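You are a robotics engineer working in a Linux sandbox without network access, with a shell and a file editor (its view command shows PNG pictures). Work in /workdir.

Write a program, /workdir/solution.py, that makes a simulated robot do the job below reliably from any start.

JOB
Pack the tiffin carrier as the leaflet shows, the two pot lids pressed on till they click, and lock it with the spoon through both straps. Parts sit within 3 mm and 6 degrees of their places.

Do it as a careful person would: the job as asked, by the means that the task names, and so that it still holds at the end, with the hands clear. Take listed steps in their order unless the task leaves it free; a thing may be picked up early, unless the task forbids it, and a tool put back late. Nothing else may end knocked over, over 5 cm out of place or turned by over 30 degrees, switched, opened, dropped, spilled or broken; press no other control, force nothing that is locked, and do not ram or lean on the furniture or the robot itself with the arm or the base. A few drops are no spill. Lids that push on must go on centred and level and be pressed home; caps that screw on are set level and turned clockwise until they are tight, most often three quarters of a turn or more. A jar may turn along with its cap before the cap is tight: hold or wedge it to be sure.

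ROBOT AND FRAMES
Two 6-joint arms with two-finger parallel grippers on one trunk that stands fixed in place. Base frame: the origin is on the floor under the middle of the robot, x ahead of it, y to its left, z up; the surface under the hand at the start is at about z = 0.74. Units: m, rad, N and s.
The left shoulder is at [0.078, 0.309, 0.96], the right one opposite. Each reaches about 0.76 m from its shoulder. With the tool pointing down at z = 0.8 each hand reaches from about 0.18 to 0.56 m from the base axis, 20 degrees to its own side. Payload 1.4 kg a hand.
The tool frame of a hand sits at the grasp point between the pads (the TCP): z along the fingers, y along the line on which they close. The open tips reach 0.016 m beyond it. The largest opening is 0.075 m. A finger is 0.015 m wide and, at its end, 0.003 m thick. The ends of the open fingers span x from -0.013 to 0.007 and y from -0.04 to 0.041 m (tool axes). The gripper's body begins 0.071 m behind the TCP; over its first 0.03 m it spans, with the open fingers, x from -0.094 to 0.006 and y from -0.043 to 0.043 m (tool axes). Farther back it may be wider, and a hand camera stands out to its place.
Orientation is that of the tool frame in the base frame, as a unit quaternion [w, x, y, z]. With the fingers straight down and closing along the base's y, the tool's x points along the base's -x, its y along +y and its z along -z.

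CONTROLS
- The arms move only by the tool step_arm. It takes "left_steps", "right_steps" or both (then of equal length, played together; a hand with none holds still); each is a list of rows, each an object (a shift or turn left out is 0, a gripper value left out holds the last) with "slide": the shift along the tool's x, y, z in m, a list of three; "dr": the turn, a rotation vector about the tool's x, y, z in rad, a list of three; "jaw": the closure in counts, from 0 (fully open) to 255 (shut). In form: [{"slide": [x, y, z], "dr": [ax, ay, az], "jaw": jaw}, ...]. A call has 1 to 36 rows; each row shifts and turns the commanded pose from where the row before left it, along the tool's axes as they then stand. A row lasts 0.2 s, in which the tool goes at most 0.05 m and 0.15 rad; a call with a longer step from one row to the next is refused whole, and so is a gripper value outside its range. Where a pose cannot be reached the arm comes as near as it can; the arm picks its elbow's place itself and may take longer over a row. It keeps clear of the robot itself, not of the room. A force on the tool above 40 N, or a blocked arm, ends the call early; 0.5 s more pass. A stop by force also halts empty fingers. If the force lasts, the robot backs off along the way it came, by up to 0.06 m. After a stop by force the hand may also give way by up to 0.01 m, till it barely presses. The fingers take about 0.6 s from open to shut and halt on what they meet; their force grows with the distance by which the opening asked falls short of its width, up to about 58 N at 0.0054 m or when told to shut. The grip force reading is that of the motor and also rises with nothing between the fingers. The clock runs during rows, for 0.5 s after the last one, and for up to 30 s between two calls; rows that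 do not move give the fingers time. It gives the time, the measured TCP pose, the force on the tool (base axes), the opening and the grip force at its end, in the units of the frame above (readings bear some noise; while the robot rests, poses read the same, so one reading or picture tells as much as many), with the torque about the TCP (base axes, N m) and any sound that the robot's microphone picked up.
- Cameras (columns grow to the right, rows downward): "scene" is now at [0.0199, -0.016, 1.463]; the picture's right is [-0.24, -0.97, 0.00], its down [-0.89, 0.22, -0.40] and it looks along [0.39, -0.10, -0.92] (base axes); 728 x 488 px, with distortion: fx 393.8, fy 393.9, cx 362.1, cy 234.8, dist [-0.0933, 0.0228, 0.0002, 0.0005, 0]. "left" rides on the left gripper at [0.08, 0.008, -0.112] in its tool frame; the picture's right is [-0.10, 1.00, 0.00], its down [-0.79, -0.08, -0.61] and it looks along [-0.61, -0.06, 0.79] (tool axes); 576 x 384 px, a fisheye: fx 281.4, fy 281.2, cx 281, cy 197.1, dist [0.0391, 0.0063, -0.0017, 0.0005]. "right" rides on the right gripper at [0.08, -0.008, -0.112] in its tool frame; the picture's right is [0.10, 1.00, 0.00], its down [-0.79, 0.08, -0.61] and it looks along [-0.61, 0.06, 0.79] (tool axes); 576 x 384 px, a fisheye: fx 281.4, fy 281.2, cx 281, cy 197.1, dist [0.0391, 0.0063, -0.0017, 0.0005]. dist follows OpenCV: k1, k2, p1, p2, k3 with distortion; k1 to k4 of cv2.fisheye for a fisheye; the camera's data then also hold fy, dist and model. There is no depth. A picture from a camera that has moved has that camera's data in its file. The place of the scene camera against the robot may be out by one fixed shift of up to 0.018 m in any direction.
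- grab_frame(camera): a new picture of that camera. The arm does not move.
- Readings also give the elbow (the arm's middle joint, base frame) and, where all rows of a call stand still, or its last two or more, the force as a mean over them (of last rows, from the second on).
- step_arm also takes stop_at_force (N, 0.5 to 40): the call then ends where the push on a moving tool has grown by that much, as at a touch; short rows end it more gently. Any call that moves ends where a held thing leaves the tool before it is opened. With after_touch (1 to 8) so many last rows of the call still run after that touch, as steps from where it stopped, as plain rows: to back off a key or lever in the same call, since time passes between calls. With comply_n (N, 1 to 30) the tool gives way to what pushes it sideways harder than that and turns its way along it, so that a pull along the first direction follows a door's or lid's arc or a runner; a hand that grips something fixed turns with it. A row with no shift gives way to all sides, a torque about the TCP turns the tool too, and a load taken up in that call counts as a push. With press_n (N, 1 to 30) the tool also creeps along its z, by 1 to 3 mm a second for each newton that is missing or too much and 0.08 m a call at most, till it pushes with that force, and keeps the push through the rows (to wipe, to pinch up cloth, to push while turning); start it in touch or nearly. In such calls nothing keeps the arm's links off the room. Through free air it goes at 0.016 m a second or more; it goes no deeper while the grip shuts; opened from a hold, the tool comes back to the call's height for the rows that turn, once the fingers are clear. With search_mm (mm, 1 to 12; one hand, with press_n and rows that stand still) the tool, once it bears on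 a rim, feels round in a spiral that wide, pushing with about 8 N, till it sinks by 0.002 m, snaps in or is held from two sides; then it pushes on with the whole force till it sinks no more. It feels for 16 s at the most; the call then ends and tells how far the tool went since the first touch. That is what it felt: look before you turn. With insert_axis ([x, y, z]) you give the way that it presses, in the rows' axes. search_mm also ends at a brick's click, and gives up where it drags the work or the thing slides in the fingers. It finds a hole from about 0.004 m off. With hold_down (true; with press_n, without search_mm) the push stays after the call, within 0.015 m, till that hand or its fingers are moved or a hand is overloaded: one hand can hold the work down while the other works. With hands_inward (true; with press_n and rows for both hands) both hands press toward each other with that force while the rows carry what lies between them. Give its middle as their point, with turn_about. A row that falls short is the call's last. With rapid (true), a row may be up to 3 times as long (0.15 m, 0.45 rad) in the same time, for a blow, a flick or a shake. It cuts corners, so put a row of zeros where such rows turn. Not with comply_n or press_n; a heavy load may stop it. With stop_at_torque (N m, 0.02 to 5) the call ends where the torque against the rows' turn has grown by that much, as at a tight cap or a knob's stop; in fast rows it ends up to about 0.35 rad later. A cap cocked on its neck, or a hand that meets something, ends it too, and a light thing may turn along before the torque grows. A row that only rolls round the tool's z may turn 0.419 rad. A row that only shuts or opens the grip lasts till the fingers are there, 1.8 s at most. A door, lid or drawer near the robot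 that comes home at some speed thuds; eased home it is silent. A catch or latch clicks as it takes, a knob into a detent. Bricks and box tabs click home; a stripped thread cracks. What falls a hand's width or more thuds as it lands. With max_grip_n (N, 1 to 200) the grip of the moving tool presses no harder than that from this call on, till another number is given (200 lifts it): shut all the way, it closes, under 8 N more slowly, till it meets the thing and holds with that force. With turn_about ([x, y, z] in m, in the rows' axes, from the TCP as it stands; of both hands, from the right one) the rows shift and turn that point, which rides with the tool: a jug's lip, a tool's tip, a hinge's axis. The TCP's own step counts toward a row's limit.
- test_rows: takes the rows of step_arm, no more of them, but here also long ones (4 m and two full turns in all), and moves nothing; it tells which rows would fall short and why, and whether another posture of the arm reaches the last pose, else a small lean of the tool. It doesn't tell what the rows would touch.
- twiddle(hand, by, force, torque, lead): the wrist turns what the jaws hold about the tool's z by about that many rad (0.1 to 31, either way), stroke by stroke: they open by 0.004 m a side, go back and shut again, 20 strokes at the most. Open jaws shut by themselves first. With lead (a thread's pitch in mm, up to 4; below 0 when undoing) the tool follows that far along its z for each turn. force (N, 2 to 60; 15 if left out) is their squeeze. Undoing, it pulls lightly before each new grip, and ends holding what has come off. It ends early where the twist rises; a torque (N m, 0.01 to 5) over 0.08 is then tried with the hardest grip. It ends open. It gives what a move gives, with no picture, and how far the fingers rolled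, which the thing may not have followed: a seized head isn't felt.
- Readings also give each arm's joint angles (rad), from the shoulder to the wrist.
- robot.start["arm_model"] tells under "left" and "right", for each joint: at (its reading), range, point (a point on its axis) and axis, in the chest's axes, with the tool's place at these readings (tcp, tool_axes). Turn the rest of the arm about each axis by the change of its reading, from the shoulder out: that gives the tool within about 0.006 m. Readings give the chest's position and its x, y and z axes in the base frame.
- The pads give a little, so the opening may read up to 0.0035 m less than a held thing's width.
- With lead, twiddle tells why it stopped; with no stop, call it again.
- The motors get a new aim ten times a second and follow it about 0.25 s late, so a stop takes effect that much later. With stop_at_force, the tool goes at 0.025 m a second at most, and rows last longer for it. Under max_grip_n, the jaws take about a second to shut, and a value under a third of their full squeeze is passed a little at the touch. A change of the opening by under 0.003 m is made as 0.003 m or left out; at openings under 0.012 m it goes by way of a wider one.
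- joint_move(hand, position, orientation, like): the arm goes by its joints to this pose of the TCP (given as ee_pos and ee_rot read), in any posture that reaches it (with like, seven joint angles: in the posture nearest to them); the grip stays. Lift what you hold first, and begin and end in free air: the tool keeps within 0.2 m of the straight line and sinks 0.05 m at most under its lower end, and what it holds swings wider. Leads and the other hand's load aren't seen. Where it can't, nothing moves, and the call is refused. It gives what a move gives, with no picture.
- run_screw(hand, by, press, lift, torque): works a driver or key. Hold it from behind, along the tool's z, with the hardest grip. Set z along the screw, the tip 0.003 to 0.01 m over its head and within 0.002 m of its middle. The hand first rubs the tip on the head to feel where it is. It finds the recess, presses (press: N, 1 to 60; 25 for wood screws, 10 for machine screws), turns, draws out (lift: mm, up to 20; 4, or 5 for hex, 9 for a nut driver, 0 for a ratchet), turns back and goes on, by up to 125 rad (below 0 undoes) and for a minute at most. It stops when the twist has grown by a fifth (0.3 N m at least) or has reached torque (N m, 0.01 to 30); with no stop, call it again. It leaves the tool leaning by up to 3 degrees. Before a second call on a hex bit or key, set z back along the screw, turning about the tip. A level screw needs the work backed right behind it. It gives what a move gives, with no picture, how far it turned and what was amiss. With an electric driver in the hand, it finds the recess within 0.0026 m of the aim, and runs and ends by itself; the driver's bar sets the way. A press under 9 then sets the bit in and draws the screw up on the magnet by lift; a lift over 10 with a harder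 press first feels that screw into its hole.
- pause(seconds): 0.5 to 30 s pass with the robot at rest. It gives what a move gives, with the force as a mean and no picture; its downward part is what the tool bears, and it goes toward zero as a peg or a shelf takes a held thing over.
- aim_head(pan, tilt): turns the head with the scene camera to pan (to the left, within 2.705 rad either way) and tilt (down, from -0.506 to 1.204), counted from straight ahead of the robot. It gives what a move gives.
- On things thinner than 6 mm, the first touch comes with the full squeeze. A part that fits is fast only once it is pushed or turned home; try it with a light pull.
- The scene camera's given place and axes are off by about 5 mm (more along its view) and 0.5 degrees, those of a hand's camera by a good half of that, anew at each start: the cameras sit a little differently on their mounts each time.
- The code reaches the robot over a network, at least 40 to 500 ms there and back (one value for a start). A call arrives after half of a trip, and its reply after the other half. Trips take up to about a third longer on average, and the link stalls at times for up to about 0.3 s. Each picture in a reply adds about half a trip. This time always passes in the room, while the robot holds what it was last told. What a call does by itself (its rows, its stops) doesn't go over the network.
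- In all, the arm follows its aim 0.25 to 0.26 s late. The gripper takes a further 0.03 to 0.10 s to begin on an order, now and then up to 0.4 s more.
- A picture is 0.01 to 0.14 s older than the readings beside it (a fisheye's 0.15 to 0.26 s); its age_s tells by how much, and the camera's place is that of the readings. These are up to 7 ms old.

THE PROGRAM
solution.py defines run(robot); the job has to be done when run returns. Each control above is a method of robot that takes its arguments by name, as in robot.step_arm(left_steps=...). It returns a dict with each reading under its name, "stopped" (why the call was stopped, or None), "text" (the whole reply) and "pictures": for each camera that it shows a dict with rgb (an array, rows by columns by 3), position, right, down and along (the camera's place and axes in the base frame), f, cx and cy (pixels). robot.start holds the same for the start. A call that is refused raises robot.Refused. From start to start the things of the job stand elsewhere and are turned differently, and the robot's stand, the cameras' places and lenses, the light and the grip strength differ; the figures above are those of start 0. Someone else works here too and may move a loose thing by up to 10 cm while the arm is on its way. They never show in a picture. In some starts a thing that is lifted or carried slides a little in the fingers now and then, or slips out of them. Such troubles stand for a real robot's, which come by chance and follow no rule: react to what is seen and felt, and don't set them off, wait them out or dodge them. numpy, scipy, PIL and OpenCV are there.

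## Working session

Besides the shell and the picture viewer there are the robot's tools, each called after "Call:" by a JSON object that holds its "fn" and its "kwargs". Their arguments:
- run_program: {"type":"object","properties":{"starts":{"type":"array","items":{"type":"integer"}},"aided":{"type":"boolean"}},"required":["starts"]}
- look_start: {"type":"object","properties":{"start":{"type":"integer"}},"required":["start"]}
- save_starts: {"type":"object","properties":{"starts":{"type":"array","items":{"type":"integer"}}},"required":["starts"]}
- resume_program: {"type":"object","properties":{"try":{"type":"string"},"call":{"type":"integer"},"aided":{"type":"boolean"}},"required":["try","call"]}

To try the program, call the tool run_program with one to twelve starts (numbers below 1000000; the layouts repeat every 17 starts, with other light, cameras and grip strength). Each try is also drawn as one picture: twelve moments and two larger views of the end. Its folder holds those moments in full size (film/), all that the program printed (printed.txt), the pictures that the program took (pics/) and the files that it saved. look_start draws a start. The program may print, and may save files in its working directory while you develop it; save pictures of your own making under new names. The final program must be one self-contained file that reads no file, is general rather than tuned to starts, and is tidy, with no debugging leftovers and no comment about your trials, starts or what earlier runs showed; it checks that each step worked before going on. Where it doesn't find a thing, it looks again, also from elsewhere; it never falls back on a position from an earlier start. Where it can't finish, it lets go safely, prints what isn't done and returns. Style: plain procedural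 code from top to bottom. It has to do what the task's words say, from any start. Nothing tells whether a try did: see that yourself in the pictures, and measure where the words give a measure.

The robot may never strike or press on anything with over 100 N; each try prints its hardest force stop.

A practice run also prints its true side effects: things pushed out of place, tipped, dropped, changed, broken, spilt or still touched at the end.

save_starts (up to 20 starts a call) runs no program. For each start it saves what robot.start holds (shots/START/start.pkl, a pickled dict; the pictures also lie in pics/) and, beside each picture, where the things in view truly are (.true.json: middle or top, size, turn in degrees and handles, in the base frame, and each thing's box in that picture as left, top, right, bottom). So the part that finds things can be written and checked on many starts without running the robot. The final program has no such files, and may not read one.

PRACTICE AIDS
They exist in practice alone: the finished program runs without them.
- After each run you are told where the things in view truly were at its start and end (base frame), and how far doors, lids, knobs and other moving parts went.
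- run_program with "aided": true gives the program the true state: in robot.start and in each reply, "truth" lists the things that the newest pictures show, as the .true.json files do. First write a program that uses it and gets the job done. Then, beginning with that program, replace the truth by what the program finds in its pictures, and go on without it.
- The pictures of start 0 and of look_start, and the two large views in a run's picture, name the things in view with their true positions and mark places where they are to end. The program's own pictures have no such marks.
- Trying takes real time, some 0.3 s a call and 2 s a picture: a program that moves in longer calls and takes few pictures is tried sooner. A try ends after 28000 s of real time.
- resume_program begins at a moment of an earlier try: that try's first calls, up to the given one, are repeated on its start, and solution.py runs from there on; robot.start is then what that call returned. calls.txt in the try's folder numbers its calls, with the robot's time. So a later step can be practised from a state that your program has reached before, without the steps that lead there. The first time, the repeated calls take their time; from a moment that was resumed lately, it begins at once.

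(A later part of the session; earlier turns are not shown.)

```bash
cd /workdir && cat src/p1_math.py src/p2_models.py
```

```text
"""Pack a tiffin carrier with two soft arms.

The leaflet's order: frame, rice tier, inner lid, curry tier, inner lid, chapati tier, inner lid,
empty tier, two pots, their lids, top lid, handle, spoon.

One Kalman filter holds the pose of every part and the errors of the arms and cameras; each picture
updates it by fitting the parts' outlines. Grasps and paths are searched against a model of the
hands. Poses are 4x4 matrices in metres; the shapes of parts and hands are given in millimetres.
"""
import itertools

import cv2
import numpy as np
from scipy.ndimage import binary_erosion
from scipy.sparse.csgraph import dijkstra
from scipy.spatial import ConvexHull
from scipy.spatial.distance import cdist
from scipy.spatial.transform import Rotation

MM = 0.001
DEG = np.pi / 180
TABLE = 0.74
HANDS = ('left', 'right')
SIDE = {'left': 1, 'right': -1}
OTHER = {'left': 'right', 'right': 'left'}
rng = np.random.default_rng(0)


class Trouble(Exception):
    """A step that did not work out."""


# ---------------------------------------------------------------- poses

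def shift(x=0.0, y=0.0, z=0.0):
    x, y, z = np.broadcast_arrays(x, y, z)
    T = np.zeros(x.shape + (4, 4)) + np.eye(4)
    T[..., 0, 3], T[..., 1, 3], T[..., 2, 3] = x, y, z
    return T


def turn(axis, angle):
    i, j = {'x': (1, 2), 'y': (2, 0), 'z': (0, 1)}[axis]
    T = np.zeros(np.shape(angle) + (4, 4)) + np.eye(4)
    T[..., i, i] = T[..., j, j] = np.cos(angle)
    T[..., j, i] = np.sin(angle)
    T[..., i, j] = -np.sin(angle)
    return T


def inverse(T):
    out = np.zeros_like(T)
    out[..., :3, :3] = np.swapaxes(T[..., :3, :3], -1, -2)
    out[..., :3, 3] = -(out[..., :3, :3] @ T[..., :3, 3:])[..., 0]
    out[..., 3, 3] = 1
    return out


def apply(T, points):
    return points @ np.swapaxes(T[..., :3, :3], -1, -2) + T[..., None, :3, 3]


def to_pose(six):
    T = shift(*six[:3])
    T[:3, :3] = cv2.Rodrigues(np.array(six[3:], float))[0]
    return T


def to_six(T):
    return np.concatenate([T[..., :3, 3], Rotation.from_matrix(T[..., :3, :3]).as_rotvec()], -1)


def adjoint(T):
    """Carries a small motion (shift, turn) from the axes of T to the axes that T is given in."""
    A = np.zeros((6, 6))
    A[:3, :3] = A[3:, 3:] = T[:3, :3]
    A[:3, 3:] = np.cross(T[:3, 3], T[:3, :3].T).T
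    return A


def heading(T):
    return np.arctan2(T[..., 1, 0], T[..., 0, 0])


def tilt(T):
    return np.arccos(np.clip(T[..., 2, 2], -1, 1))


def upright(T):
    return shift(*T[:3, 3]) @ turn('z', heading(T))


def wrap(angle, period=2 * np.pi):
    return (angle + period / 2) % period - period / 2


def unit(v):
    return v / (np.linalg.norm(v, axis=-1, keepdims=True) + 1e-12)


def grid(*axes):
    return [g.ravel() for g in np.meshgrid(*axes, indexing='ij')]


# ---------------------------------------------------------------- the arms' geometry

DOWN = np.diag([-1.0, 1.0, -1.0, 1.0])
SHOULDER = {hand: shift(0.06, 0.3 * side, 0.96) for hand, side in SIDE.items()}
UPPER, FORE, CRANK, WRIST = 0.264, np.hypot(0.245, 0.06), np.arctan2(0.06, 0.245), 0.074
TOOL = shift(-0.044, 0, -0.1663) @ DOWN
PINCH = shift(z=0.009)
MOUNT = {'left': to_pose([0.08, 0.008, -0.112, -0.4967, -0.5478, 1.6014]),
         'right': to_pose([0.08, -0.008, -0.112, -0.5337, -0.4841, 1.4151])}
LOWEST = np.array([-2.0, -1.2, CRANK + 0.1, -1.535, 0.035, -2.059])
HIGHEST = np.array([2.0, 2.05, 3.05, 1.535, 3.106, 2.059])
LINK_MASSES = [(1, 1.3, (0, 0, 0.132)), (2, 1.0, (0.13, 0, 0.05)), (3, 0.45, (0, 0, -0.05)),
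               (4, 0.35, (0, 0, -0.03)), (5, 0.75, (-0.02, 0, -0.08))]


def links(hand, q):
    """The frames of the six joints and of the tool, for one or many sets of joint angles."""
    side, square = SIDE[hand], np.pi / 2
    q = np.moveaxis(q, -1, 0)
    steps = [SHOULDER[hand] @ turn('z', -side * q[0]),
             shift(0.02) @ turn('y', q[1]),
             shift(z=UPPER) @ turn('y', q[2] - square),
             shift(0.245, 0, 0.06) @ turn('y', q[3] - square),
             shift(z=-WRIST) @ turn('x', side * (q[4] - square)),
             turn('z', side * q[5]), TOOL]
    return list(itertools.accumulate(steps, np.matmul))


def joint_twists(hand, frames):
    """The motion (shift at the origin, turn) that each joint gives the tool, one row a joint."""
    signs = np.array([-SIDE[hand], 1, 1, 1, SIDE[hand], SIDE[hand]])[:, None]
    axes = signs * np.stack([F[..., :3, i] for F, i in zip(frames, (2, 1, 1, 1, 0, 2))], -2)
    points = np.stack([F[..., :3, 3] for F in frames[:6]], -2)
    return np.concatenate([np.cross(points, axes), axes], -1)


def torques(twists, point, force):
    wrench = np.concatenate([np.broadcast_to(force, point.shape), np.cross(point, force)], -1)
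    return (twists @ wrench[..., None])[..., 0]


def own_weight(frames, twists):
    total = 0
    for link, mass, middle in LINK_MASSES:
        point = apply(frames[link], np.array([middle]))[..., 0, :]
        total = total + torques(twists, point, (0, 0, -9.81 * mass)) * (np.arange(6) <= link)
    return total


def joints_for(hand, T):
    """Joint angles that give the tool's pose; out of reach, the elbow is left straight."""
    side = SIDE[hand]
    wrist = inverse(SHOULDER[hand]) @ T @ inverse(TOOL)
    swing = np.arctan2(wrist[..., 1, 3], wrist[..., 0, 3])
    local = turn('z', -swing) @ wrist
    along = -local[..., :3, 2]
    aside = np.arcsin(np.clip(along[..., 1], -1, 1))
    pitch = np.arctan2(along[..., 0], along[..., 2]) % (2 * np.pi)
    out = local[..., 0, 3] - 0.02 - WRIST * np.sin(pitch)
    up = local[..., 2, 3] - WRIST * np.cos(pitch)
    bend = np.arccos(np.clip((out ** 2 + up ** 2 - UPPER ** 2 - FORE ** 2) / (2 * UPPER * FORE), -1, 1))
    lift = np.arctan2(out, up) - np.arctan2(FORE * np.sin(bend), UPPER + FORE * np.cos(bend))
    roll = heading(turn('x', -aside) @ turn('y', np.pi - pitch) @ local)
    return np.stack([-side * swing, lift, bend + CRANK, pitch - lift - bend - CRANK,
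                     np.pi / 2 + side * aside, side * roll], -1)


def joint_room(q):
    return np.minimum(q - LOWEST, HIGHEST - q).min(-1)


def pointing(yaw, lean):
    """The tool leaning from straight down toward the heading yaw, its closing line level."""
    return turn('z', yaw) @ turn('y', -lean) @ DOWN


# ---------------------------------------------------------------- shapes
# An outline is a list of edge samples, one row each: place, tangent, normal of the face that it
# bounds, the way out of that face, the colour (r, g, b) by which the face exceeds what lies beyond
# it (zeros: unknown), whether it shows only as a silhouette, whether it has to be there, and the
# pixels by which blur moves it outward.

STEEL, DARK, ANY = (1, 0, 0), (-0.45, -0.55, -0.7), (0, 0, 0)
RED, GREEN = [(0.35, -0.7, -0.6), (0.8, -0.6, -0.05)], [(-0.3, 0.45, -0.85), (-0.2, 0.82, -0.5)]
STEEL_HUE = (0.4, 0.19)
UP = np.array([0.0, 0.0, 1.0])


def edge(place, tangent, face, outward, colour, silhouette=False, needed=True, blur=0.0):
    columns = [np.broadcast_to(c, place.shape) for c in (place * MM, tangent, face, outward, colour)]
    return np.hstack(columns + [np.tile([silhouette, needed, blur], (len(place), 1))])


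def spokes(count):
    angle = (np.arange(count) + 0.5) * 2 * np.pi / count
    return np.c_[np.cos(angle), np.sin(angle), 0 * angle]


def circle_edge(radius, z, colour, y=0, hole=False, **flags):
    out = spokes(int(np.clip(2 * radius, 20, 80)))
    return edge(out * radius + (0, y, z), np.cross(UP, out), UP, -out if hole else out, colour, **flags)


def foot_edge(radius, z, colour, **flags):
    out = spokes(int(np.clip(2 * radius, 20, 80)))
    return edge(out * radius + (0, 0, z), np.cross(UP, out), out, -UP, colour, **flags)


def flank_edges(radius, heights, colour, **flags):
    """The two sides of an upright cylinder, wherever it is seen from."""
    out = np.repeat(spokes(36), len(heights), 0)
    place = out * radius + np.tile(heights, 36)[:, None] * UP
    before, after = apply(turn('z', -5 * DEG), out), apply(turn('z', 5 * DEG), out)
    return np.vstack([edge(place, UP, a, b, colour, True, **flags) for a, b in ((before, after), (after, before))])


def line_edge(start, end, count, face, outward, colour, **flags):
    start, end = np.array(start, float), np.array(end, float)
    place = start + (np.arange(count)[:, None] + 0.5) / count * (end - start)
    return edge(place, unit(end - start), face, unit(np.array(outward, float)), colour, **flags)


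def polygon_edges(corners, z, colour, gap, **flags):
    """A level face: corners counter-clockwise for its outline, clockwise for a hole in it."""
    parts = []
    for a, b in zip(corners, corners[1:]):
        count = max(1, round(np.hypot(b[0] - a[0], b[1] - a[1]) / gap))
        parts.append(line_edge((*a, z), (*b, z), count, UP, (b[1] - a[1], a[0] - b[0], 0), colour, **flags))
    return np.vstack(parts)


def moved(edges, T):
    out = edges.copy()
    out[:, :3] = apply(T, edges[:, :3])
    out[:, 3:12] = (edges[:, 3:12].reshape(-1, 3) @ T[:3, :3].T).reshape(-1, 9)
    return out


def both_ends(edges):
    return np.vstack([edges, moved(edges, turn('z', np.pi))])


def both_sides(edges):
    return np.vstack([edges, moved(edges, np.diag([1.0, -1.0, 1.0, 1.0]))])


def ring_points(radius, heights, gap=9):
    out = spokes(max(8, int(2 * np.pi * radius / gap)))
    return np.vstack([out * radius + (0, 0, z) for z in heights]) * MM


def block_points(xs, ys, zs):
    return np.column_stack(grid(xs, ys, zs)) * MM


def disc_points(radii, z):
    return np.vstack([ring_points(radius, (z,), 6) for radius in radii])


def tier_shape(hue, empty=False):
    lug = polygon_edges([(57.5, 9.85), (65.9, 9.85), (65.9, 12.3), (57.5, 12.3)], 48, STEEL, 1.7, needed=False, blur=0.5)
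    return dict(edges=[circle_edge(55.75, 50.7, STEEL, blur=0.73), both_ends(both_sides(lug)),
                       foot_edge(56.1, 5, ANY, needed=False)],
                walls=[(55, 2, 50)], discs=[(55, 3 if empty else 30)], radius=67, height=51,
                points=[ring_points(56, (51, 28), 7), block_points((-65, 65), (-11, 11), (47,))], girth=60,
                hold=(0, 55.2, 42), around=range(-60, 61, 12), facings=(0, 180), thickness=2, spare=9,
                mass=0.15 if empty else 0.3, period=np.pi, patch=disc_points((8, 16, 24, 32), 30), hue=hue)


def frame_shape():
    strap = []
    for x, face in ((62, (1, 0, 0)), (59, (-1, 0, 0))):
        side = line_edge((x, 8, 15), (x, 8, 218), 24, face, (0, 1, 0), ANY, silhouette=True, needed=False)
        flat = line_edge((x, 8, 15), (x, 8, 218), 24, (0, 1, 0), face, ANY, silhouette=True, needed=False)
        bevel = line_edge((x, 8, 220), (x, 2.5, 228), 3, face, (0, 0.82, 0.57), ANY, silhouette=True, needed=False)
        strap += [both_ends(both_sides(part)) for part in (side, flat, bevel)]
    heights = np.r_[np.arange(12, 222, 11), 225]
    return dict(edges=[circle_edge(61.8, 3.3, STEEL, blur=0.23)] + strap, discs=[(56, 8)], radius=62, height=228,
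                boxes=[((59.3, -7.5, 3), (61.7, 7.5, 221)), ((-61.7, -7.5, 3), (-59.3, 7.5, 221))],
                points=[ring_points(60, (6,)), block_points((-60.5, 60.5), (-8, 8), heights)],
                girth=62, hold=(60.5, 0, 185), facings=(90, -90), thickness=3, spare=9, mass=0.25, period=np.pi,
                patch=disc_points((20, 40), 3))


def inner_lid_shape():
    return dict(edges=[circle_edge(52.2, 2.4, STEEL, blur=-0.15), circle_edge(8.9, 13.1, DARK, silhouette=True, blur=-0.35),
                       flank_edges(8.9, (5, 8.5, 12), DARK, blur=-0.15), foot_edge(9.1, 2, DARK, blur=-0.1)],
                walls=[(7.3, 2, 14.5)], discs=[(51, 1.5), (7.3, 14.5)], radius=52, height=15,
                points=[ring_points(50, (2,), 20), ring_points(8, (14,))],
                girth=52, hold=(0, 0, 12), thickness=18, spare=8, mass=0.04, patch=disc_points((30, 42), 2))


def top_lid_shape():
    return dict(edges=[circle_edge(56.1, 8.7, STEEL, blur=0.1), circle_edge(19.2, 20.3, ANY, needed=False),
                       flank_edges(19.2, (13, 17), ANY, needed=False)],
                walls=[(18.8, 9, 20.5)], discs=[(56, 8), (18.8, 20.5)], radius=57, height=21,
                points=[ring_points(56, (9,), 15), ring_points(19.5, (21,))],
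                girth=57, hold=(0, 0, 18.5), thickness=38, spare=7, mass=0.08, patch=disc_points((35, 45), 9))


def cup_shape(radius, height, colours, hue, hold, mass):
    shaded, lit = colours
    return dict(edges=[circle_edge(radius, height, shaded, silhouette=True),
                       foot_edge(radius, height, lit, needed=False),
                       flank_edges(radius, np.linspace(2, height - 2, height // 4 + 1), shaded, needed=False),
                       foot_edge(radius, 0, shaded, needed=False)],
                walls=[(radius - 0.7, 0.5, height - 0.5)], discs=[(radius - 0.7, height - 0.5)],
                radius=radius, height=height, points=[ring_points(radius, (height,), 7), block_points([0], [0], [height])],
                girth=radius, hold=(0, 0, hold), thickness=2 * radius, spare=5, mass=mass, grip=22,
                patch=disc_points((6, 12), height), hue=hue)


def handle_shape():
    lying = shift(z=41 * MM) @ turn('y', np.pi / 2)
    plate = polygon_edges([(0, -15), (69, -15), (69, 15), (0, 15)], 3.4, STEEL, 5, blur=0.1)
    slot = polygon_edges([(57.7, -9), (57.7, 9), (63.2, 9), (63.2, -9), (57.7, -9)], 3.3, STEEL, 5, needed=False)
    return dict(edges=[both_ends(plate), both_ends(slot),
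                       moved(flank_edges(7.5, np.linspace(-30, 30, 9), DARK, needed=False), lying),
                       both_ends(moved(circle_edge(7.5, 35, DARK, needed=False), lying))],
                boxes=[((-68, -14, 0), (68, 14, 2.3)), ((-34, -5, 37), (34, 5, 47))], radius=71, height=49,
                points=[block_points(np.linspace(-69, 69, 11), (-15, 15), (3,)),
                        block_points(np.linspace(-35, 35, 7), (-5, 5), (47,))],
                girth=18, hold=(0, 0, 39), rolls=range(-24, 25, 12), thickness=15, spare=8, mass=0.08, period=np.pi, sure=0.68,
                patch=block_points((-52, -48, -44, 44, 48, 52), (-10, -5, 0, 5, 10), (3,)))


def spoon_shape():
    angle = np.linspace(-160, 160, 25) * DEG
    bowl = list(zip(71.5 + 21 * np.cos(angle), 14 * np.sin(angle)))
    shaft = [(50, 4), (-85, 4), (-92.5, 2), (-92.5, -2), (-85, -4), (50, -4)]
    return dict(edges=[polygon_edges(bowl, 6, STEEL, 5, blur=0.1), polygon_edges(shaft, 6, STEEL, 4, blur=0.3)],
                boxes=[((-90, -3, 4), (55, 3, 5.3)), ((57, -9, 3), (86, 9, 5.3))], radius=93, height=6,
                points=[block_points(np.linspace(-92, 92, 15), (0,), (6,)), block_points((71,), (-14, 14), (6,))],
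                girth=14, hold=(71.5, 0, 2), facings=(0, 180), rolls=range(-16, 17, 8), thickness=28, spare=7, mass=0.025, period=2 * np.pi,
                raised=13, nose=-90, sure=0.8, patch=block_points(range(60, 85, 4), (-6, -3, 0, 3, 6), (6,)))


def finger_edges(hand):
    """The outline of the open fingers, as the hand's own camera sees it."""
    outer_path = [(7, 11), (7, -11), (7, -16), (7, -34), (7, -51), (7, -54), (7, -60)]
    inner_path = [(-9, 12), (-14, 7), (-20, 0), (-34, -15), (-48, -26)]
    parts = []
    for side, (outer, inner, tip) in zip((SIDE[hand], -SIDE[hand]), FINGER_OUTLINE):
        for path, ys, outward in ((outer_path, outer, side), (inner_path, inner, -side)):
            corners = [np.array((x, side * y, z)) for (x, z), y in zip(path, ys)]
            parts += [line_edge(a, b, int(abs(a[2] - b[2]) / 3), (1, 0, 0), (0, outward, 0), DARK)
                      for a, b in zip(corners, corners[1:])]
        parts.append(line_edge((5, side * 39, tip), (5, side * 37.5, tip), 2, (1, 0, 0), UP, DARK))
    return np.vstack(parts)


FINGER_OUTLINE = [((40.4, 44.2, 45.7, 53.4, 60.2, 60.3, 60.4), (37.9, 38.0, 38.0, 39.0, 40.4), 16.3),
                  ((40.3, 44.2, 45.8, 53.4, 60.5, 62.0, 62.2), (38.1, 38.1, 38.2, 39.3, 41.1), 16.3)]
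TIERS = ('rice tier', 'curry tier', 'chapati tier', 'empty tier')
INNER_LIDS = ('inner lid 1', 'inner lid 2', 'inner lid 3')
SHAPES = {'frame': frame_shape(), 'top lid': top_lid_shape(), 'handle': handle_shape(), 'spoon': spoon_shape(),
          'red pot': cup_shape(20.3, 26, RED, (1.42, 0.38), 22, 0.035),
          'green pot': cup_shape(20.3, 26, GREEN, (0.71, 0.84), 22, 0.035),
          'red lid': cup_shape(22.85, 11, RED, (1.52, 0.23), 10, 0.006),
          'green lid': cup_shape(22.85, 11, GREEN, (0.35, 0.72), 10, 0.006),
          'rice tier': tier_shape((0.58, 0.3)), 'curry tier': tier_shape((1.9, 1.33)),
          'chapati tier': tier_shape((1.1, 0.66)), 'empty tier': tier_shape(STEEL_HUE, empty=True),
          **{name: inner_lid_shape() for name in INNER_LIDS}}
SHAPES = {name: dict(shape, edges=np.vstack(shape['edges']), points=np.vstack(shape['points']))
          for name, shape in SHAPES.items()}


def convex(corners):
    """A convex piece: its bounding planes, and points along its edges."""
    corners = np.array(corners, float)
    planes = np.unique(ConvexHull(corners).equations.round(6), axis=0)
    between = np.array([a + (b - a) * f for a, b in itertools.combinations(corners, 2) for f in (0.33, 0.67)])
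    return dict(planes=planes, corners=corners, outline=np.vstack([corners, between]))


def finger_pieces(side):
    sections = [(16, -6, 2.5), (-12, -31, 7), (-30, -53, 15), (-45, -92, 22), (-68, -96, 27)]
    return [convex([(x * MM, side * y * MM, z * MM) for z, back, thick in pair for x in (back, 7) for y in (0, thick)])
            for pair in zip(sections, sections[1:])]


FINGERS = {side: finger_pieces(side) for side in (1, -1)}
PALM = convex(block_points((-96, 7), (-43, 43), (-84, -60)))


def hand_pieces(width):
    """The convex pieces of a gripper, each with its shift along the closing line."""
    return [(PALM, 0.0)] + [(piece, side * width / 2) for side in FINGERS for piece in FINGERS[side]]


def arm_rods(hand, frames):
    """The rest of an arm as rods with round ends: their starts, their ends and their radii."""
    eye = 8 * SIDE[hand]
    rods = [(1, (0, 0, 0), (0, 0, 264), 45), (2, (0, 0, 0), (40, 0, 55), 45), (2, (40, 0, 55), (245, 0, 60), 38),
            (3, (0, 0, 0), (62, 0, -74), 36), (3, (45, 0, -74), (68, 0, -74), 41),
            (6, (-44, 0, -90), (-44, 0, -180), 30), (6, (-82, 0, -88), (-60, 0, -88), 19),
            (6, (-15, 0, -118), (80, eye, -118), 5), (6, (87, eye, -118), (88, eye, -118), 18)]
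    ends = np.stack([apply(frames[link], np.array([a, b]) * MM) for link, a, b, _ in rods], -3)
    return ends[..., 0, :], ends[..., 1, :], np.array([rod[3] for rod in rods]) * MM
```

```bash
cd /workdir && cat src/p3_filter.py
```

```text
# ---------------------------------------------------------------- what is known, and how well
# The filter's state: for each arm the error of its base, its joints' offsets, their bending under
# weight, their present play and the error of its camera's mount; the scene camera's error; and
# for each part a correction of its pose on whatever carries it (table, hand or frame).

BLOCKS = [(hand, item) for hand in SIDE for item in ('base', 'offset', 'bend', 'play', 'mount')] + ['scene', *SHAPES]
AT = {key: slice(6 * i, 6 * i + 6) for i, key in enumerate(BLOCKS)}
SIZE = 6 * len(BLOCKS)
BENDING = np.array([0, 0.1, 0.2, 1, 1, 1])
PLAY = np.array([3, 2, 2, 3.5, 4, 4]) * 1e-3
belief, arms, things = {}, {}, {}


def spread(sideways, up, tilt_deg, yaw_deg):
    return np.array([sideways * MM, sideways * MM, up * MM, tilt_deg * DEG, tilt_deg * DEG, yaw_deg * DEG])


def forget(key, sigma):
    belief['x'][AT[key]] = 0
    belief['P'][AT[key], :] = belief['P'][:, AT[key]] = 0
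    doubt(key, sigma)


def doubt(key, sigma):
    belief['P'][AT[key], AT[key]] += np.diag(np.ones(6) * np.square(sigma))


def begin_belief():
    belief.update(x=np.zeros(SIZE), P=np.zeros((SIZE, SIZE)))
    things.clear()
    for hand in SIDE:
        doubt((hand, 'base'), spread(7, 5, 1.2, 1.2))
        doubt((hand, 'offset'), np.array([15, 20, 20, 35, 35, 35]) * 1e-3)
        doubt((hand, 'bend'), 0.012)
        belief['x'][AT[hand, 'bend']] = 0.01
        doubt((hand, 'play'), PLAY)
        doubt((hand, 'mount'), spread(1.7, 3.7, 0.27, 0.27))
    doubt('scene', spread(11, 13, 0.6, 0.6))


def loosen_play(hand, travel):
    """Joints that have moved may now lie anywhere in their play."""
    at, keep = AT[hand, 'play'], 0.99 * np.exp(-np.abs(travel) / 0.03)
    belief['x'][at] *= keep
    belief['P'][at, :] *= keep[:, None]
    belief['P'][:, at] *= keep
    doubt((hand, 'play'), PLAY * np.sqrt(1 - keep ** 2))


def set_thing(name, carrier, T, sigma):
    """Enters a part at the pose T on its carrier: 'table', a hand, or another part."""
    things[name] = dict(carrier=carrier, pose=T)
    forget(name, sigma)


def set_turned(name, T):
    """Gives a part new axes, at the pose T in its old ones."""
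    at, back = AT[name], adjoint(inverse(T))
    things[name]['pose'] = things[name]['pose'] @ to_pose(belief['x'][at]) @ T
    belief['x'][at] = 0
    belief['P'][at, :] = back @ belief['P'][at, :]
    belief['P'][:, at] = belief['P'][:, at] @ back.T
    for thing in things.values():
        if thing['carrier'] == name:
            thing['pose'] = inverse(T) @ thing['pose']


def base_error(hand):
    return SHOULDER[hand] @ to_pose(belief['x'][AT[hand, 'base']]) @ inverse(SHOULDER[hand])


def load_torques(hand, frames, twists):
    """The joint torques of what the hand carries and of the push that it exerts."""
    point = apply(frames[6], arms[hand]['load_at'][None])[..., 0, :]
    return torques(twists, point, arms[hand]['load'])


def joint_errors(hand, q):
    """True minus read joint angles, and the torques that bend the joints."""
    frames = links(hand, q)
    twists = joint_twists(hand, frames)
    bending = BENDING * (own_weight(frames, twists) + load_torques(hand, frames, twists))
    x = belief['x']
    return x[AT[hand, 'offset']] + x[AT[hand, 'play']] + x[AT[hand, 'bend']] * bending, bending


def readings_for(hand, T):
    """The joint readings at which the tool truly has the pose T."""
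    q = joints_for(hand, inverse(base_error(hand)) @ T)
    return q - joint_errors(hand, q)[0]


def true_links(hand, q):
    base = base_error(hand)
    return [base @ F for F in links(hand, q + joint_errors(hand, q)[0])]


def located(name):
    """The pose of a hand, a part or the table, and how it moves with the filter's state."""
    J = np.zeros((6, SIZE))
    if name == 'table':
        return shift(z=TABLE), J
    if name in SIDE:
        frames = true_links(name, arms[name]['q'])
        twists = joint_twists(name, frames).T
        J[:, AT[name, 'base']] = adjoint(SHOULDER[name])
        J[:, AT[name, 'offset']] = J[:, AT[name, 'play']] = twists
        J[:, AT[name, 'bend']] = twists * joint_errors(name, arms[name]['q'])[1]
        return frames[6], J
    return carried(located(things[name]['carrier']), things[name]['pose'], name)


def carried(carrier, pose, key):
    T = carrier[0] @ pose @ to_pose(belief['x'][AT[key]])
    J = carrier[1].copy()
    J[:, AT[key]] += adjoint(T)
    return T, J


def pose_of(name):
    return located(name)[0]


def relative(name, reference):
    return inverse(pose_of(reference)) @ pose_of(name)


def uncertainty(name, reference):
    """Standard deviations of a part's pose against another, in the part's own axes."""
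    T, J = located(name)
    J = adjoint(inverse(T)) @ (J - located(reference)[1])
    return np.sqrt(np.abs(np.diag(J @ belief['P'] @ J.T)))


def lay_flat(name):
    """Tells the filter that a part stands level on the table."""
    T, J = located(name)
    J = (adjoint(inverse(T)) @ J)[2:5]
    level = shift(z=TABLE + SHAPES[name].get('raised', 0) * MM - T[2, 3]) @ upright(T)
    gain = belief['P'] @ J.T @ np.linalg.inv(J @ belief['P'] @ J.T + np.diag(spread(0, 0.2, 0.1, 0)[2:5] ** 2))
    belief['x'] += gain @ to_six(inverse(T) @ level)[2:5]
    belief['P'] -= gain @ J @ belief['P']


# ---------------------------------------------------------------- pictures

def prepare(picture, camera):
    picture = dict(picture, camera=camera)
    picture['image'] = cv2.GaussianBlur(picture['rgb'].astype(np.float32), (0, 0), 0.8)
    picture['given'] = shift(*picture['position'])
    axes = np.column_stack([picture['right'], picture['down'], picture['along']])
    picture['given'][:3, :3] = Rotation.from_matrix(axes).as_matrix()
    return picture


def camera_located(picture):
    if picture['camera'] == 'scene':
        return carried((np.eye(4), np.zeros((6, SIZE))), picture['given'], 'scene')
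    hand = picture['camera']
    return carried(located(hand), MOUNT[hand], (hand, 'mount'))


def project(picture, X):
    k = picture['dist']
    if picture['model'] == 'fisheye':
        r = np.hypot(X[..., 0], X[..., 1]) + 1e-12
        t = np.arctan2(r, X[..., 2])
        scale = t * np.polyval([k[3], k[2], k[1], k[0], 1], np.minimum(t * t, 2.5)) / r
        x, y = X[..., 0] * scale, X[..., 1] * scale
    else:
        a, b = np.moveaxis(X[..., :2] / np.maximum(X[..., 2:], 1e-3), -1, 0)
        r2 = a * a + b * b
        scale = np.polyval([k[4], k[1], k[0], 1], r2)
        x = a * scale + 2 * k[2] * a * b + k[3] * (r2 + 2 * a * a)
        y = b * scale + k[2] * (r2 + 2 * b * b) + 2 * k[3] * a * b
    return np.stack([picture['f'] * x + picture['cx'], picture['fy'] * y + picture['cy']], -1)


def sample(image, uv):
    return cv2.remap(image, np.clip(uv, -9, 9999).astype(np.float32), None, cv2.INTER_LINEAR)


def open_view(picture):
    """Pixels that show the room: inside the lens's circle and clear of the camera's own hand."""
    rows, columns = picture['rgb'].shape[:2]
    clear = np.zeros((rows, columns), np.uint8)
    clear[3:-3, 3:-3] = 1
    hand = picture['camera']
    if hand in SIDE:
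        v, u = np.indices(clear.shape)
        clear[np.hypot(u - picture['cx'], v - picture['cy']) > 1.06 * picture['f']] = 0
        if picture.get('fingers'):
            return clear
        eye = inverse(MOUNT[hand] @ to_pose(belief['x'][AT[hand, 'mount']]))
        for piece, aside in hand_pieces(arms[hand]['width']):
            uv = project(picture, apply(eye @ shift(y=aside), piece['outline']))
            cv2.fillConvexPoly(clear, cv2.convexHull(uv.round().astype(np.int32)), 0)
    return cv2.erode(clear, np.ones((5, 5), np.uint8))


def crosses_convex(planes, start, ends):
    """Which of the lines from start to the ends pass through a convex piece."""
    a, b = planes[:, :3] @ start + planes[:, 3], ends @ planes[:, :3].T + planes[:, 3]
    at = a / (a - b + 1e-12)
    enters = np.where(a > 0, np.where(b > 0, 2, at), 0).max(1)
    leaves = np.where((a <= 0) & (b > 0), at, 1).min(1)
    return enters < leaves


def crosses_shape(shape, start, ends):
    start, ends = start / MM, ends / MM
    way, hit = ends - start, np.zeros(len(ends), bool)
    for radius, z in shape.get('discs', ()):
        t = (z - start[2]) / (way[:, 2] + 1e-9)
        hit |= (t > 0) & (t < 1) & (np.linalg.norm(start[:2] + t[:, None] * way[:, :2], axis=1) < radius)
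    for radius, low, high in shape.get('walls', ()):
        a, b = (way[:, :2] ** 2).sum(1) + 1e-9, way[:, :2] @ start[:2]
        root = b * b - a * (start[:2] @ start[:2] - radius ** 2)
        for t in (-b + np.sqrt(np.abs(root)) * np.array([[-1], [1]])) / a:
            z = start[2] + t * way[:, 2]
            hit |= (root > 0) & (t > 0) & (t < 1) & (z > low) & (z < high)
    for low, high in shape.get('boxes', ()):
        hit |= crosses_convex(np.c_[np.vstack([-np.eye(3), np.eye(3)]), np.r_[low, np.negative(high)]], start, ends)
    return hit


def rod_distance(points, starts, ends):
    """Distances from points (..., n, 3) to rods (..., m, 3), as (..., n, m)."""
    way = (ends - starts)[..., None, :, :]
    to = points[..., :, None, :] - starts[..., None, :, :]
    t = np.clip((to * way).sum(-1) / ((way * way).sum(-1) + 1e-12), 0, 1)
    return np.linalg.norm(to - t[..., None] * way, axis=-1)


def blockers(camera):
    """Everything that can stand in a camera's view, with its present pose."""
    parts = {name: inverse(pose_of(name)) for name in things}
    hands = [(hand, true_links(hand, arms[hand]['q'])) for hand in SIDE if hand != camera]
    return parts, hands


def hidden(points, eye, in_view):
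    ends = points + unit(eye - points) * 1.5 * MM
    hit = np.zeros(len(points), bool)
    middle = points.mean(0, keepdims=True)
    extent = np.linalg.norm(points - middle, axis=1).max()
    for name, back in in_view[0].items():
        shape, local = SHAPES[name], apply(back, np.vstack([eye, middle]))
        if rod_distance(UP[None] * shape['height'] * MM / 2, local[:1], local[1:]) < extent + 0.14:
            hit |= crosses_shape(shape, local[0], apply(back, ends))
    for hand, frames in in_view[1]:
        for piece, aside in hand_pieces(arms[hand]['width']):
            back = inverse(frames[6] @ shift(y=aside))
            hit |= crosses_convex(piece['planes'] - (0, 0, 0, 2 * MM), apply(back, eye[None])[0], apply(back, ends))
        starts, stops, radii = arm_rods(hand, frames)
        balls = (starts + np.linspace(0, 1, 8)[:, None, None] * (stops - starts)).reshape(-1, 3)
        hit |= (rod_distance(balls, eye[None], ends) < np.tile(radii, 8)[:, None] + 3 * MM).any(0)
    return hit


def facing(edges, T):
    """The edge samples that a camera can see on a lone part whose pose in it is T."""
    view = unit(inverse(T)[:3, 3] - edges[:, :3])
    return ((edges[:, 6:9] * view).sum(1) > 0) & ((edges[:, 15] == 0) | ((edges[:, 9:12] * view).sum(1) <= 0))


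def in_picture(picture, edges, T):
    """Pixels and outward normals of edge samples, and their shift by a small motion of the part."""
    X = apply(T, edges[:, :3])
    uv = project(picture, X)
    slope = np.stack([project(picture, X + 1e-5 * axis) - uv for axis in np.eye(3)], -1) / 1e-5
    tangent, outward = [(slope @ (edges[:, i:i + 3] @ T[:3, :3].T)[..., None])[..., 0] for i in (3, 9)]
    normal = unit(tangent[:, ::-1] * (1, -1))
    normal *= np.where((normal * outward).sum(1) < 0, -1, 1)[:, None]
    along = (normal[:, None] @ slope)[:, 0]
    return uv + normal * edges[:, 17:18], normal, np.hstack([along, np.cross(X, along)]), slope


def visible_edges(picture, edges, T, eye, in_view):
    edges = edges[facing(edges, T)]
    X = apply(T, edges[:, :3])
    edges = edges[(X[:, 2] > 0.02) & (sample(picture['clear'], project(picture, X)[None])[0] > 0)] if len(X) else edges
    if len(edges) and in_view:
        edges = edges[~hidden(apply(eye @ T, edges[:, :3]), eye[:3, 3], in_view)]
    return against_background(edges, eye @ T, eye[:3, 3]) if in_view else edges


def against_background(edges, T, eye):
    """Steel is known to be brighter than the table only; before wall or leaflet any contrast counts."""
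    ray = apply(T, edges[:, :3]) - eye
    behind = eye + ray * ((TABLE - eye[2]) / np.minimum(ray[:, 2], -1e-6))[:, None]
    off_table = (behind[:, 0] > 0.62) | (behind[:, 0] < STAND_FRONT) | (behind[:, 1] < -0.75)
    silhouette = ((edges[:, 9:12] @ T[:3, :3].T) * ray).sum(1) > 0
    edges = edges.copy()
    edges[off_table & silhouette & (edges[:, 12] == 1), 12] = 0
    return edges


def contrast(picture, edges, uv, normal, half):
    """The step in colour across each edge sample, at the pixels uv (samples, places, 2)."""
    across = half * normal.reshape(len(uv), -1, 2)
    step = sample(picture['image'], uv - across) - sample(picture['image'], uv + across)
    colour = edges[:, None, 12:15]
    return np.where(colour.any(-1), (step * colour).sum(-1), np.linalg.norm(step, axis=-1) * 0.7)


def best_shifts(picture, edges, uv, normal, scatter):
    """The few shifts in the picture, within the expected scatter, that suit an outline best."""
    reach = np.clip(3.5 * np.sqrt(np.diag(scatter)), 2, 50)
    stride = 1.0 if reach.max() < 15 else 1.5
    us, vs = [np.arange(-int(r / stride), int(r / stride) + 1) * stride for r in reach]
    shifts = np.column_stack(grid(us, vs))
    few = slice(None, None, len(edges) // 70 + 1)
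    steps = contrast(picture, edges[few], uv[few, None] + shifts, normal[few], 1.5)
    weight = np.where(edges[few, 16], 1, 0.4)
    score = weight @ np.tanh(steps / 20) / weight.sum()
    score -= 0.01 * ((shifts @ np.linalg.inv(scatter + np.eye(2))) * shifts).sum(1)
    score = score.reshape(len(us), len(vs)).astype(np.float32)
    peaks = np.flatnonzero(score >= cv2.dilate(score, np.ones((5, 5), np.uint8)))
    return shifts[peaks[np.argsort(-score.ravel()[peaks])[:3]]]


def edge_offsets(picture, edges, uv, normal, reach):
    """How far along its normal each sample's edge is found, and how clearly (0 to 1)."""
    offsets = np.arange(-reach - 0.5, reach + 0.6, 0.5)
    steps = contrast(picture, edges, uv[:, None] + normal[:, None] * offsets[:, None], normal, 0.6)
    middle = steps[:, 1:-1]
    peaks = np.where((middle >= steps[:, :-2]) & (middle >= steps[:, 2:]), middle, 0)
    best = np.argmax(np.sqrt(np.maximum(peaks, 0)) * np.exp(-0.7 * (offsets[1:-1] / reach) ** 2), 1)
    rows = np.arange(len(edges))
    a, b, c = steps[rows, best], steps[rows, best + 1], steps[rows, best + 2]
    place = offsets[best + 1] + 0.5 * np.clip(0.5 * (a - c) / (a - 2 * b + c - 1e-9), -0.5, 0.5)
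    return place, np.clip((peaks[rows, best] - 2.5) / 4, 0, 1)


def fit_outline(picture, edges, T, prior, motion, reaches):
    """Refines the small motion that lays an outline on its edges; prior is its covariance."""
    for reach in reaches:
        uv, normal, J, _ = in_picture(picture, edges, to_pose(motion) @ T)
        offset, clarity = edge_offsets(picture, edges, uv, normal, reach)
        # blur widens or shifts a whole outline a little: three nuisance terms allow for that
        nuisance = np.c_[0.3 * np.ones(len(uv)), 0.12 * normal]
        A, wanted, residual = np.hstack([J, nuisance]), offset + J @ motion, offset
        covariance = np.eye(9)
        covariance[:6, :6] = prior
        for scale in (0.6 * reach, 0.35 * reach, 0.3 * reach):
            weight = clarity / (1 + (residual / scale) ** 2) ** 2 / 0.45 ** 2
            H, b = A.T @ (A * weight[:, None]), A.T @ (weight * wanted)
            pull = np.linalg.solve(np.eye(9) + H @ covariance, b)
            residual = wanted - A @ covariance @ pull
        motion = (covariance @ pull)[:6]
    through = H[:6, 6:] @ np.linalg.inv(H[6:, 6:] + np.eye(3))
    found = clarity * (np.abs(residual) < 0.8)
    needed = edges[:, 16] if edges[:, 16].sum() >= 10 else np.ones(len(edges))
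    return dict(motion=motion, H=H[:6, :6] - through @ H[6:, :6], pull=pull[:6], surprise=pull[:6] @ motion,
                found=found.sum(), share=found @ needed / needed.sum(), edges=edges, residual=residual, hits=found)


def match(picture, edges, where, in_view):
    """Looks for an outline near where the filter expects it; None if too little of it is in view."""
    eye, eye_slope = camera_located(picture)
    T = inverse(eye) @ where[0]
    J = adjoint(inverse(eye)) @ (where[1] - eye_slope)
    prior = J @ belief['P'] @ J.T
    seen = visible_edges(picture, edges, T, eye, in_view)
    if len(seen) < 14:
        return None
    uv, normal, normal_slope, slope = in_picture(picture, seen, T)
    X = apply(T, seen[:, :3])
    drift = np.concatenate([slope, np.cross(X[:, None], slope)], -1).mean(0)
    scatter = drift @ prior @ drift.T
    wobble = np.sqrt(((normal_slope @ prior) * normal_slope).sum(1).max())
    starts, reaches = [np.zeros(6)], (2.5, 2, 1.5)
    if wobble > 1.0:
        gain = prior @ drift.T @ np.linalg.inv(scatter + 0.1 * np.eye(2))
        starts += [gain @ step for step in best_shifts(picture, seen, uv, normal, scatter)]
        reaches = (6, 4, 3, 2) if wobble > 3 else (3, 2)
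    fits = [fit_outline(picture, seen, T, prior, start, reaches) for start in starts]
    fit = max(fits, key=lambda f: f['found'] * (1 - 0.005 * f['surprise']))
    if wobble > 1.0:
        seen = visible_edges(picture, edges, to_pose(fit['motion']) @ T, eye, None)
        if len(seen) and in_view:
            seen = against_background(seen[~hidden(apply(eye @ T, seen[:, :3]), eye[:3, 3], in_view)], eye @ T, eye[:3, 3])
        if len(seen) < 14:
            return None
        fit = fit_outline(picture, seen, T, prior, fit['motion'], (2, 1.5))
    return dict(fit, J=J, prior=prior, pose=to_pose(fit['motion']) @ T)


def refit(picture, name, pose, sigma, in_view):
    """Fits a part's outline from a guess at its pose in the room, whatever the filter holds of it."""
    eye = camera_located(picture)[0]
    T = inverse(eye) @ pose
    prior = adjoint(T) @ np.diag(sigma ** 2) @ adjoint(T).T
    others = ({other: entry for other, entry in in_view[0].items() if other != name}, in_view[1])
    others[0][name] = inverse(pose)
    seen = visible_edges(picture, SHAPES[name]['edges'], T, eye, others)
    if len(seen) < 14:
        return dict(found=0, share=0)
    fit = fit_outline(picture, seen, T, prior, np.zeros(6), (4, 3, 2, 1.5))
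    return dict(fit, pose=to_pose(fit['motion']) @ T, place=eye @ to_pose(fit['motion']) @ T)


def likeliest(picture, name, poses, edges, count):
    """Of many poses of a part in the room, the few distinct ones whose edges meet the most contrast."""
    Ts = inverse(camera_located(picture)[0]) @ poses
    uv, ahead, out = [np.swapaxes(project(picture, apply(Ts, edges[:, :3] + step)), 0, 1)
                      for step in (0, 1e-4 * edges[:, 3:6], 1e-4 * edges[:, 9:12])]
    normal = unit((ahead - uv)[..., ::-1] * (1, -1))
    normal *= np.sign((normal * (out - uv)).sum(-1, keepdims=True))
    score = (np.tanh(contrast(picture, edges, uv, normal, 1.5) / 20) * sample(picture['clear'], uv)).sum(0)
    chosen = []
    for _ in range(count):
        chosen.append(np.argmax(score))
        score[np.linalg.norm(uv - uv[:, chosen[-1:]], axis=-1).mean(0) < 4] = -np.inf
    return poses[chosen]


def after_slip(picture, name, in_view):
    """The best fit of a held part, had it slid or swung between the fingers."""
    hand, T = pose_of(things[name]['carrier']) @ PINCH, pose_of(name)
    along, up, swing = grid(np.linspace(-1, 1, 17), np.linspace(-1, 1, 9), np.linspace(-1, 1, 7))
    slid = shift(0.012 * along * (name not in TIERS), 0, 0.008 * up) @ turn('y', 12 * DEG * swing)
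    poses = hand @ slid @ inverse(hand) @ T @ turn('z', 16 * DEG * along * (name in TIERS))
    eye = camera_located(picture)[0]
    seen = visible_edges(picture, SHAPES[name]['edges'], inverse(eye) @ T, eye, in_view)
    guesses = likeliest(picture, name, poses, seen, 3) if len(seen) >= 14 else []
    return max((refit(picture, name, guess, spread(2, 2, 2, 3), in_view) for guess in guesses),
               key=lambda fit: fit['found'], default=dict(found=0))


def absorb(fit):
    spill = belief['P'] @ fit['J'].T
    belief['x'] += spill @ fit['pull']
    P = belief['P'] - spill @ np.linalg.solve(np.eye(6) + fit['H'] @ fit['prior'], fit['H']) @ spill.T
    belief['P'] = (P + P.T) / 2


def convincing(fit):
    return fit is not None and fit['share'] > 0.55 and fit['found'] > 12 and fit['surprise'] < 30


def study(picture):
    """Updates the filter from a picture; tells for each part in view whether it was found."""
    picture['clear'] = open_view(picture)
    eye = camera_located(picture)[0]

    def prominence(name):
        X = apply(inverse(eye) @ pose_of(name), np.zeros((1, 3)))[0]
        return min(SHAPES[name]['radius'], 57) / np.linalg.norm(X) / (1 + 500 * uncertainty(name, 'table')[2])

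    verdict, in_view = {}, blockers(picture['camera'])
    for name in sorted((name for name in things if not things[name].get('covered')), key=prominence, reverse=True):
        fit = match(picture, SHAPES[name]['edges'], located(name), in_view)
        hand = things[name]['carrier']
        if hand == picture['camera'] and fit is not None:
            other = after_slip(picture, name, in_view)
            if other['found'] > max(20, 1.08 * fit['found'] + 4) and other['share'] > 0.55:
                note_slip(name, fit, other)
                set_thing(name, hand, inverse(pose_of(hand)) @ other['place'], spread(1.5, 1.5, 1.5, 1.5))
                in_view = blockers(hand)
                fit = match(picture, SHAPES[name]['edges'], located(name), in_view)
        if fit is not None:
            verdict[name] = dict(fit, good=convincing(fit))
            if verdict[name]['good']:
                absorb(fit)
                in_view = blockers(picture['camera']) if fit['surprise'] > 1 else in_view
    return verdict


def study_fingers(picture):
    """Finds how a camera sits on its hand, from the outline of the open fingers."""
    hand = picture['camera']
    picture['clear'] = open_view(dict(picture, fingers=True))
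    fit = match(picture, finger_edges(hand), located(hand), None)
    if convincing(fit):
        absorb(fit)
    return fit


def note_slip(name, fit, other):
    print('   SLIP', name, round(fit['found']), round(other['found']), (to_six(inverse(pose_of(name)) @ other['place']) * (1e3, 1e3, 1e3, 57, 57, 57)).round(1))
```

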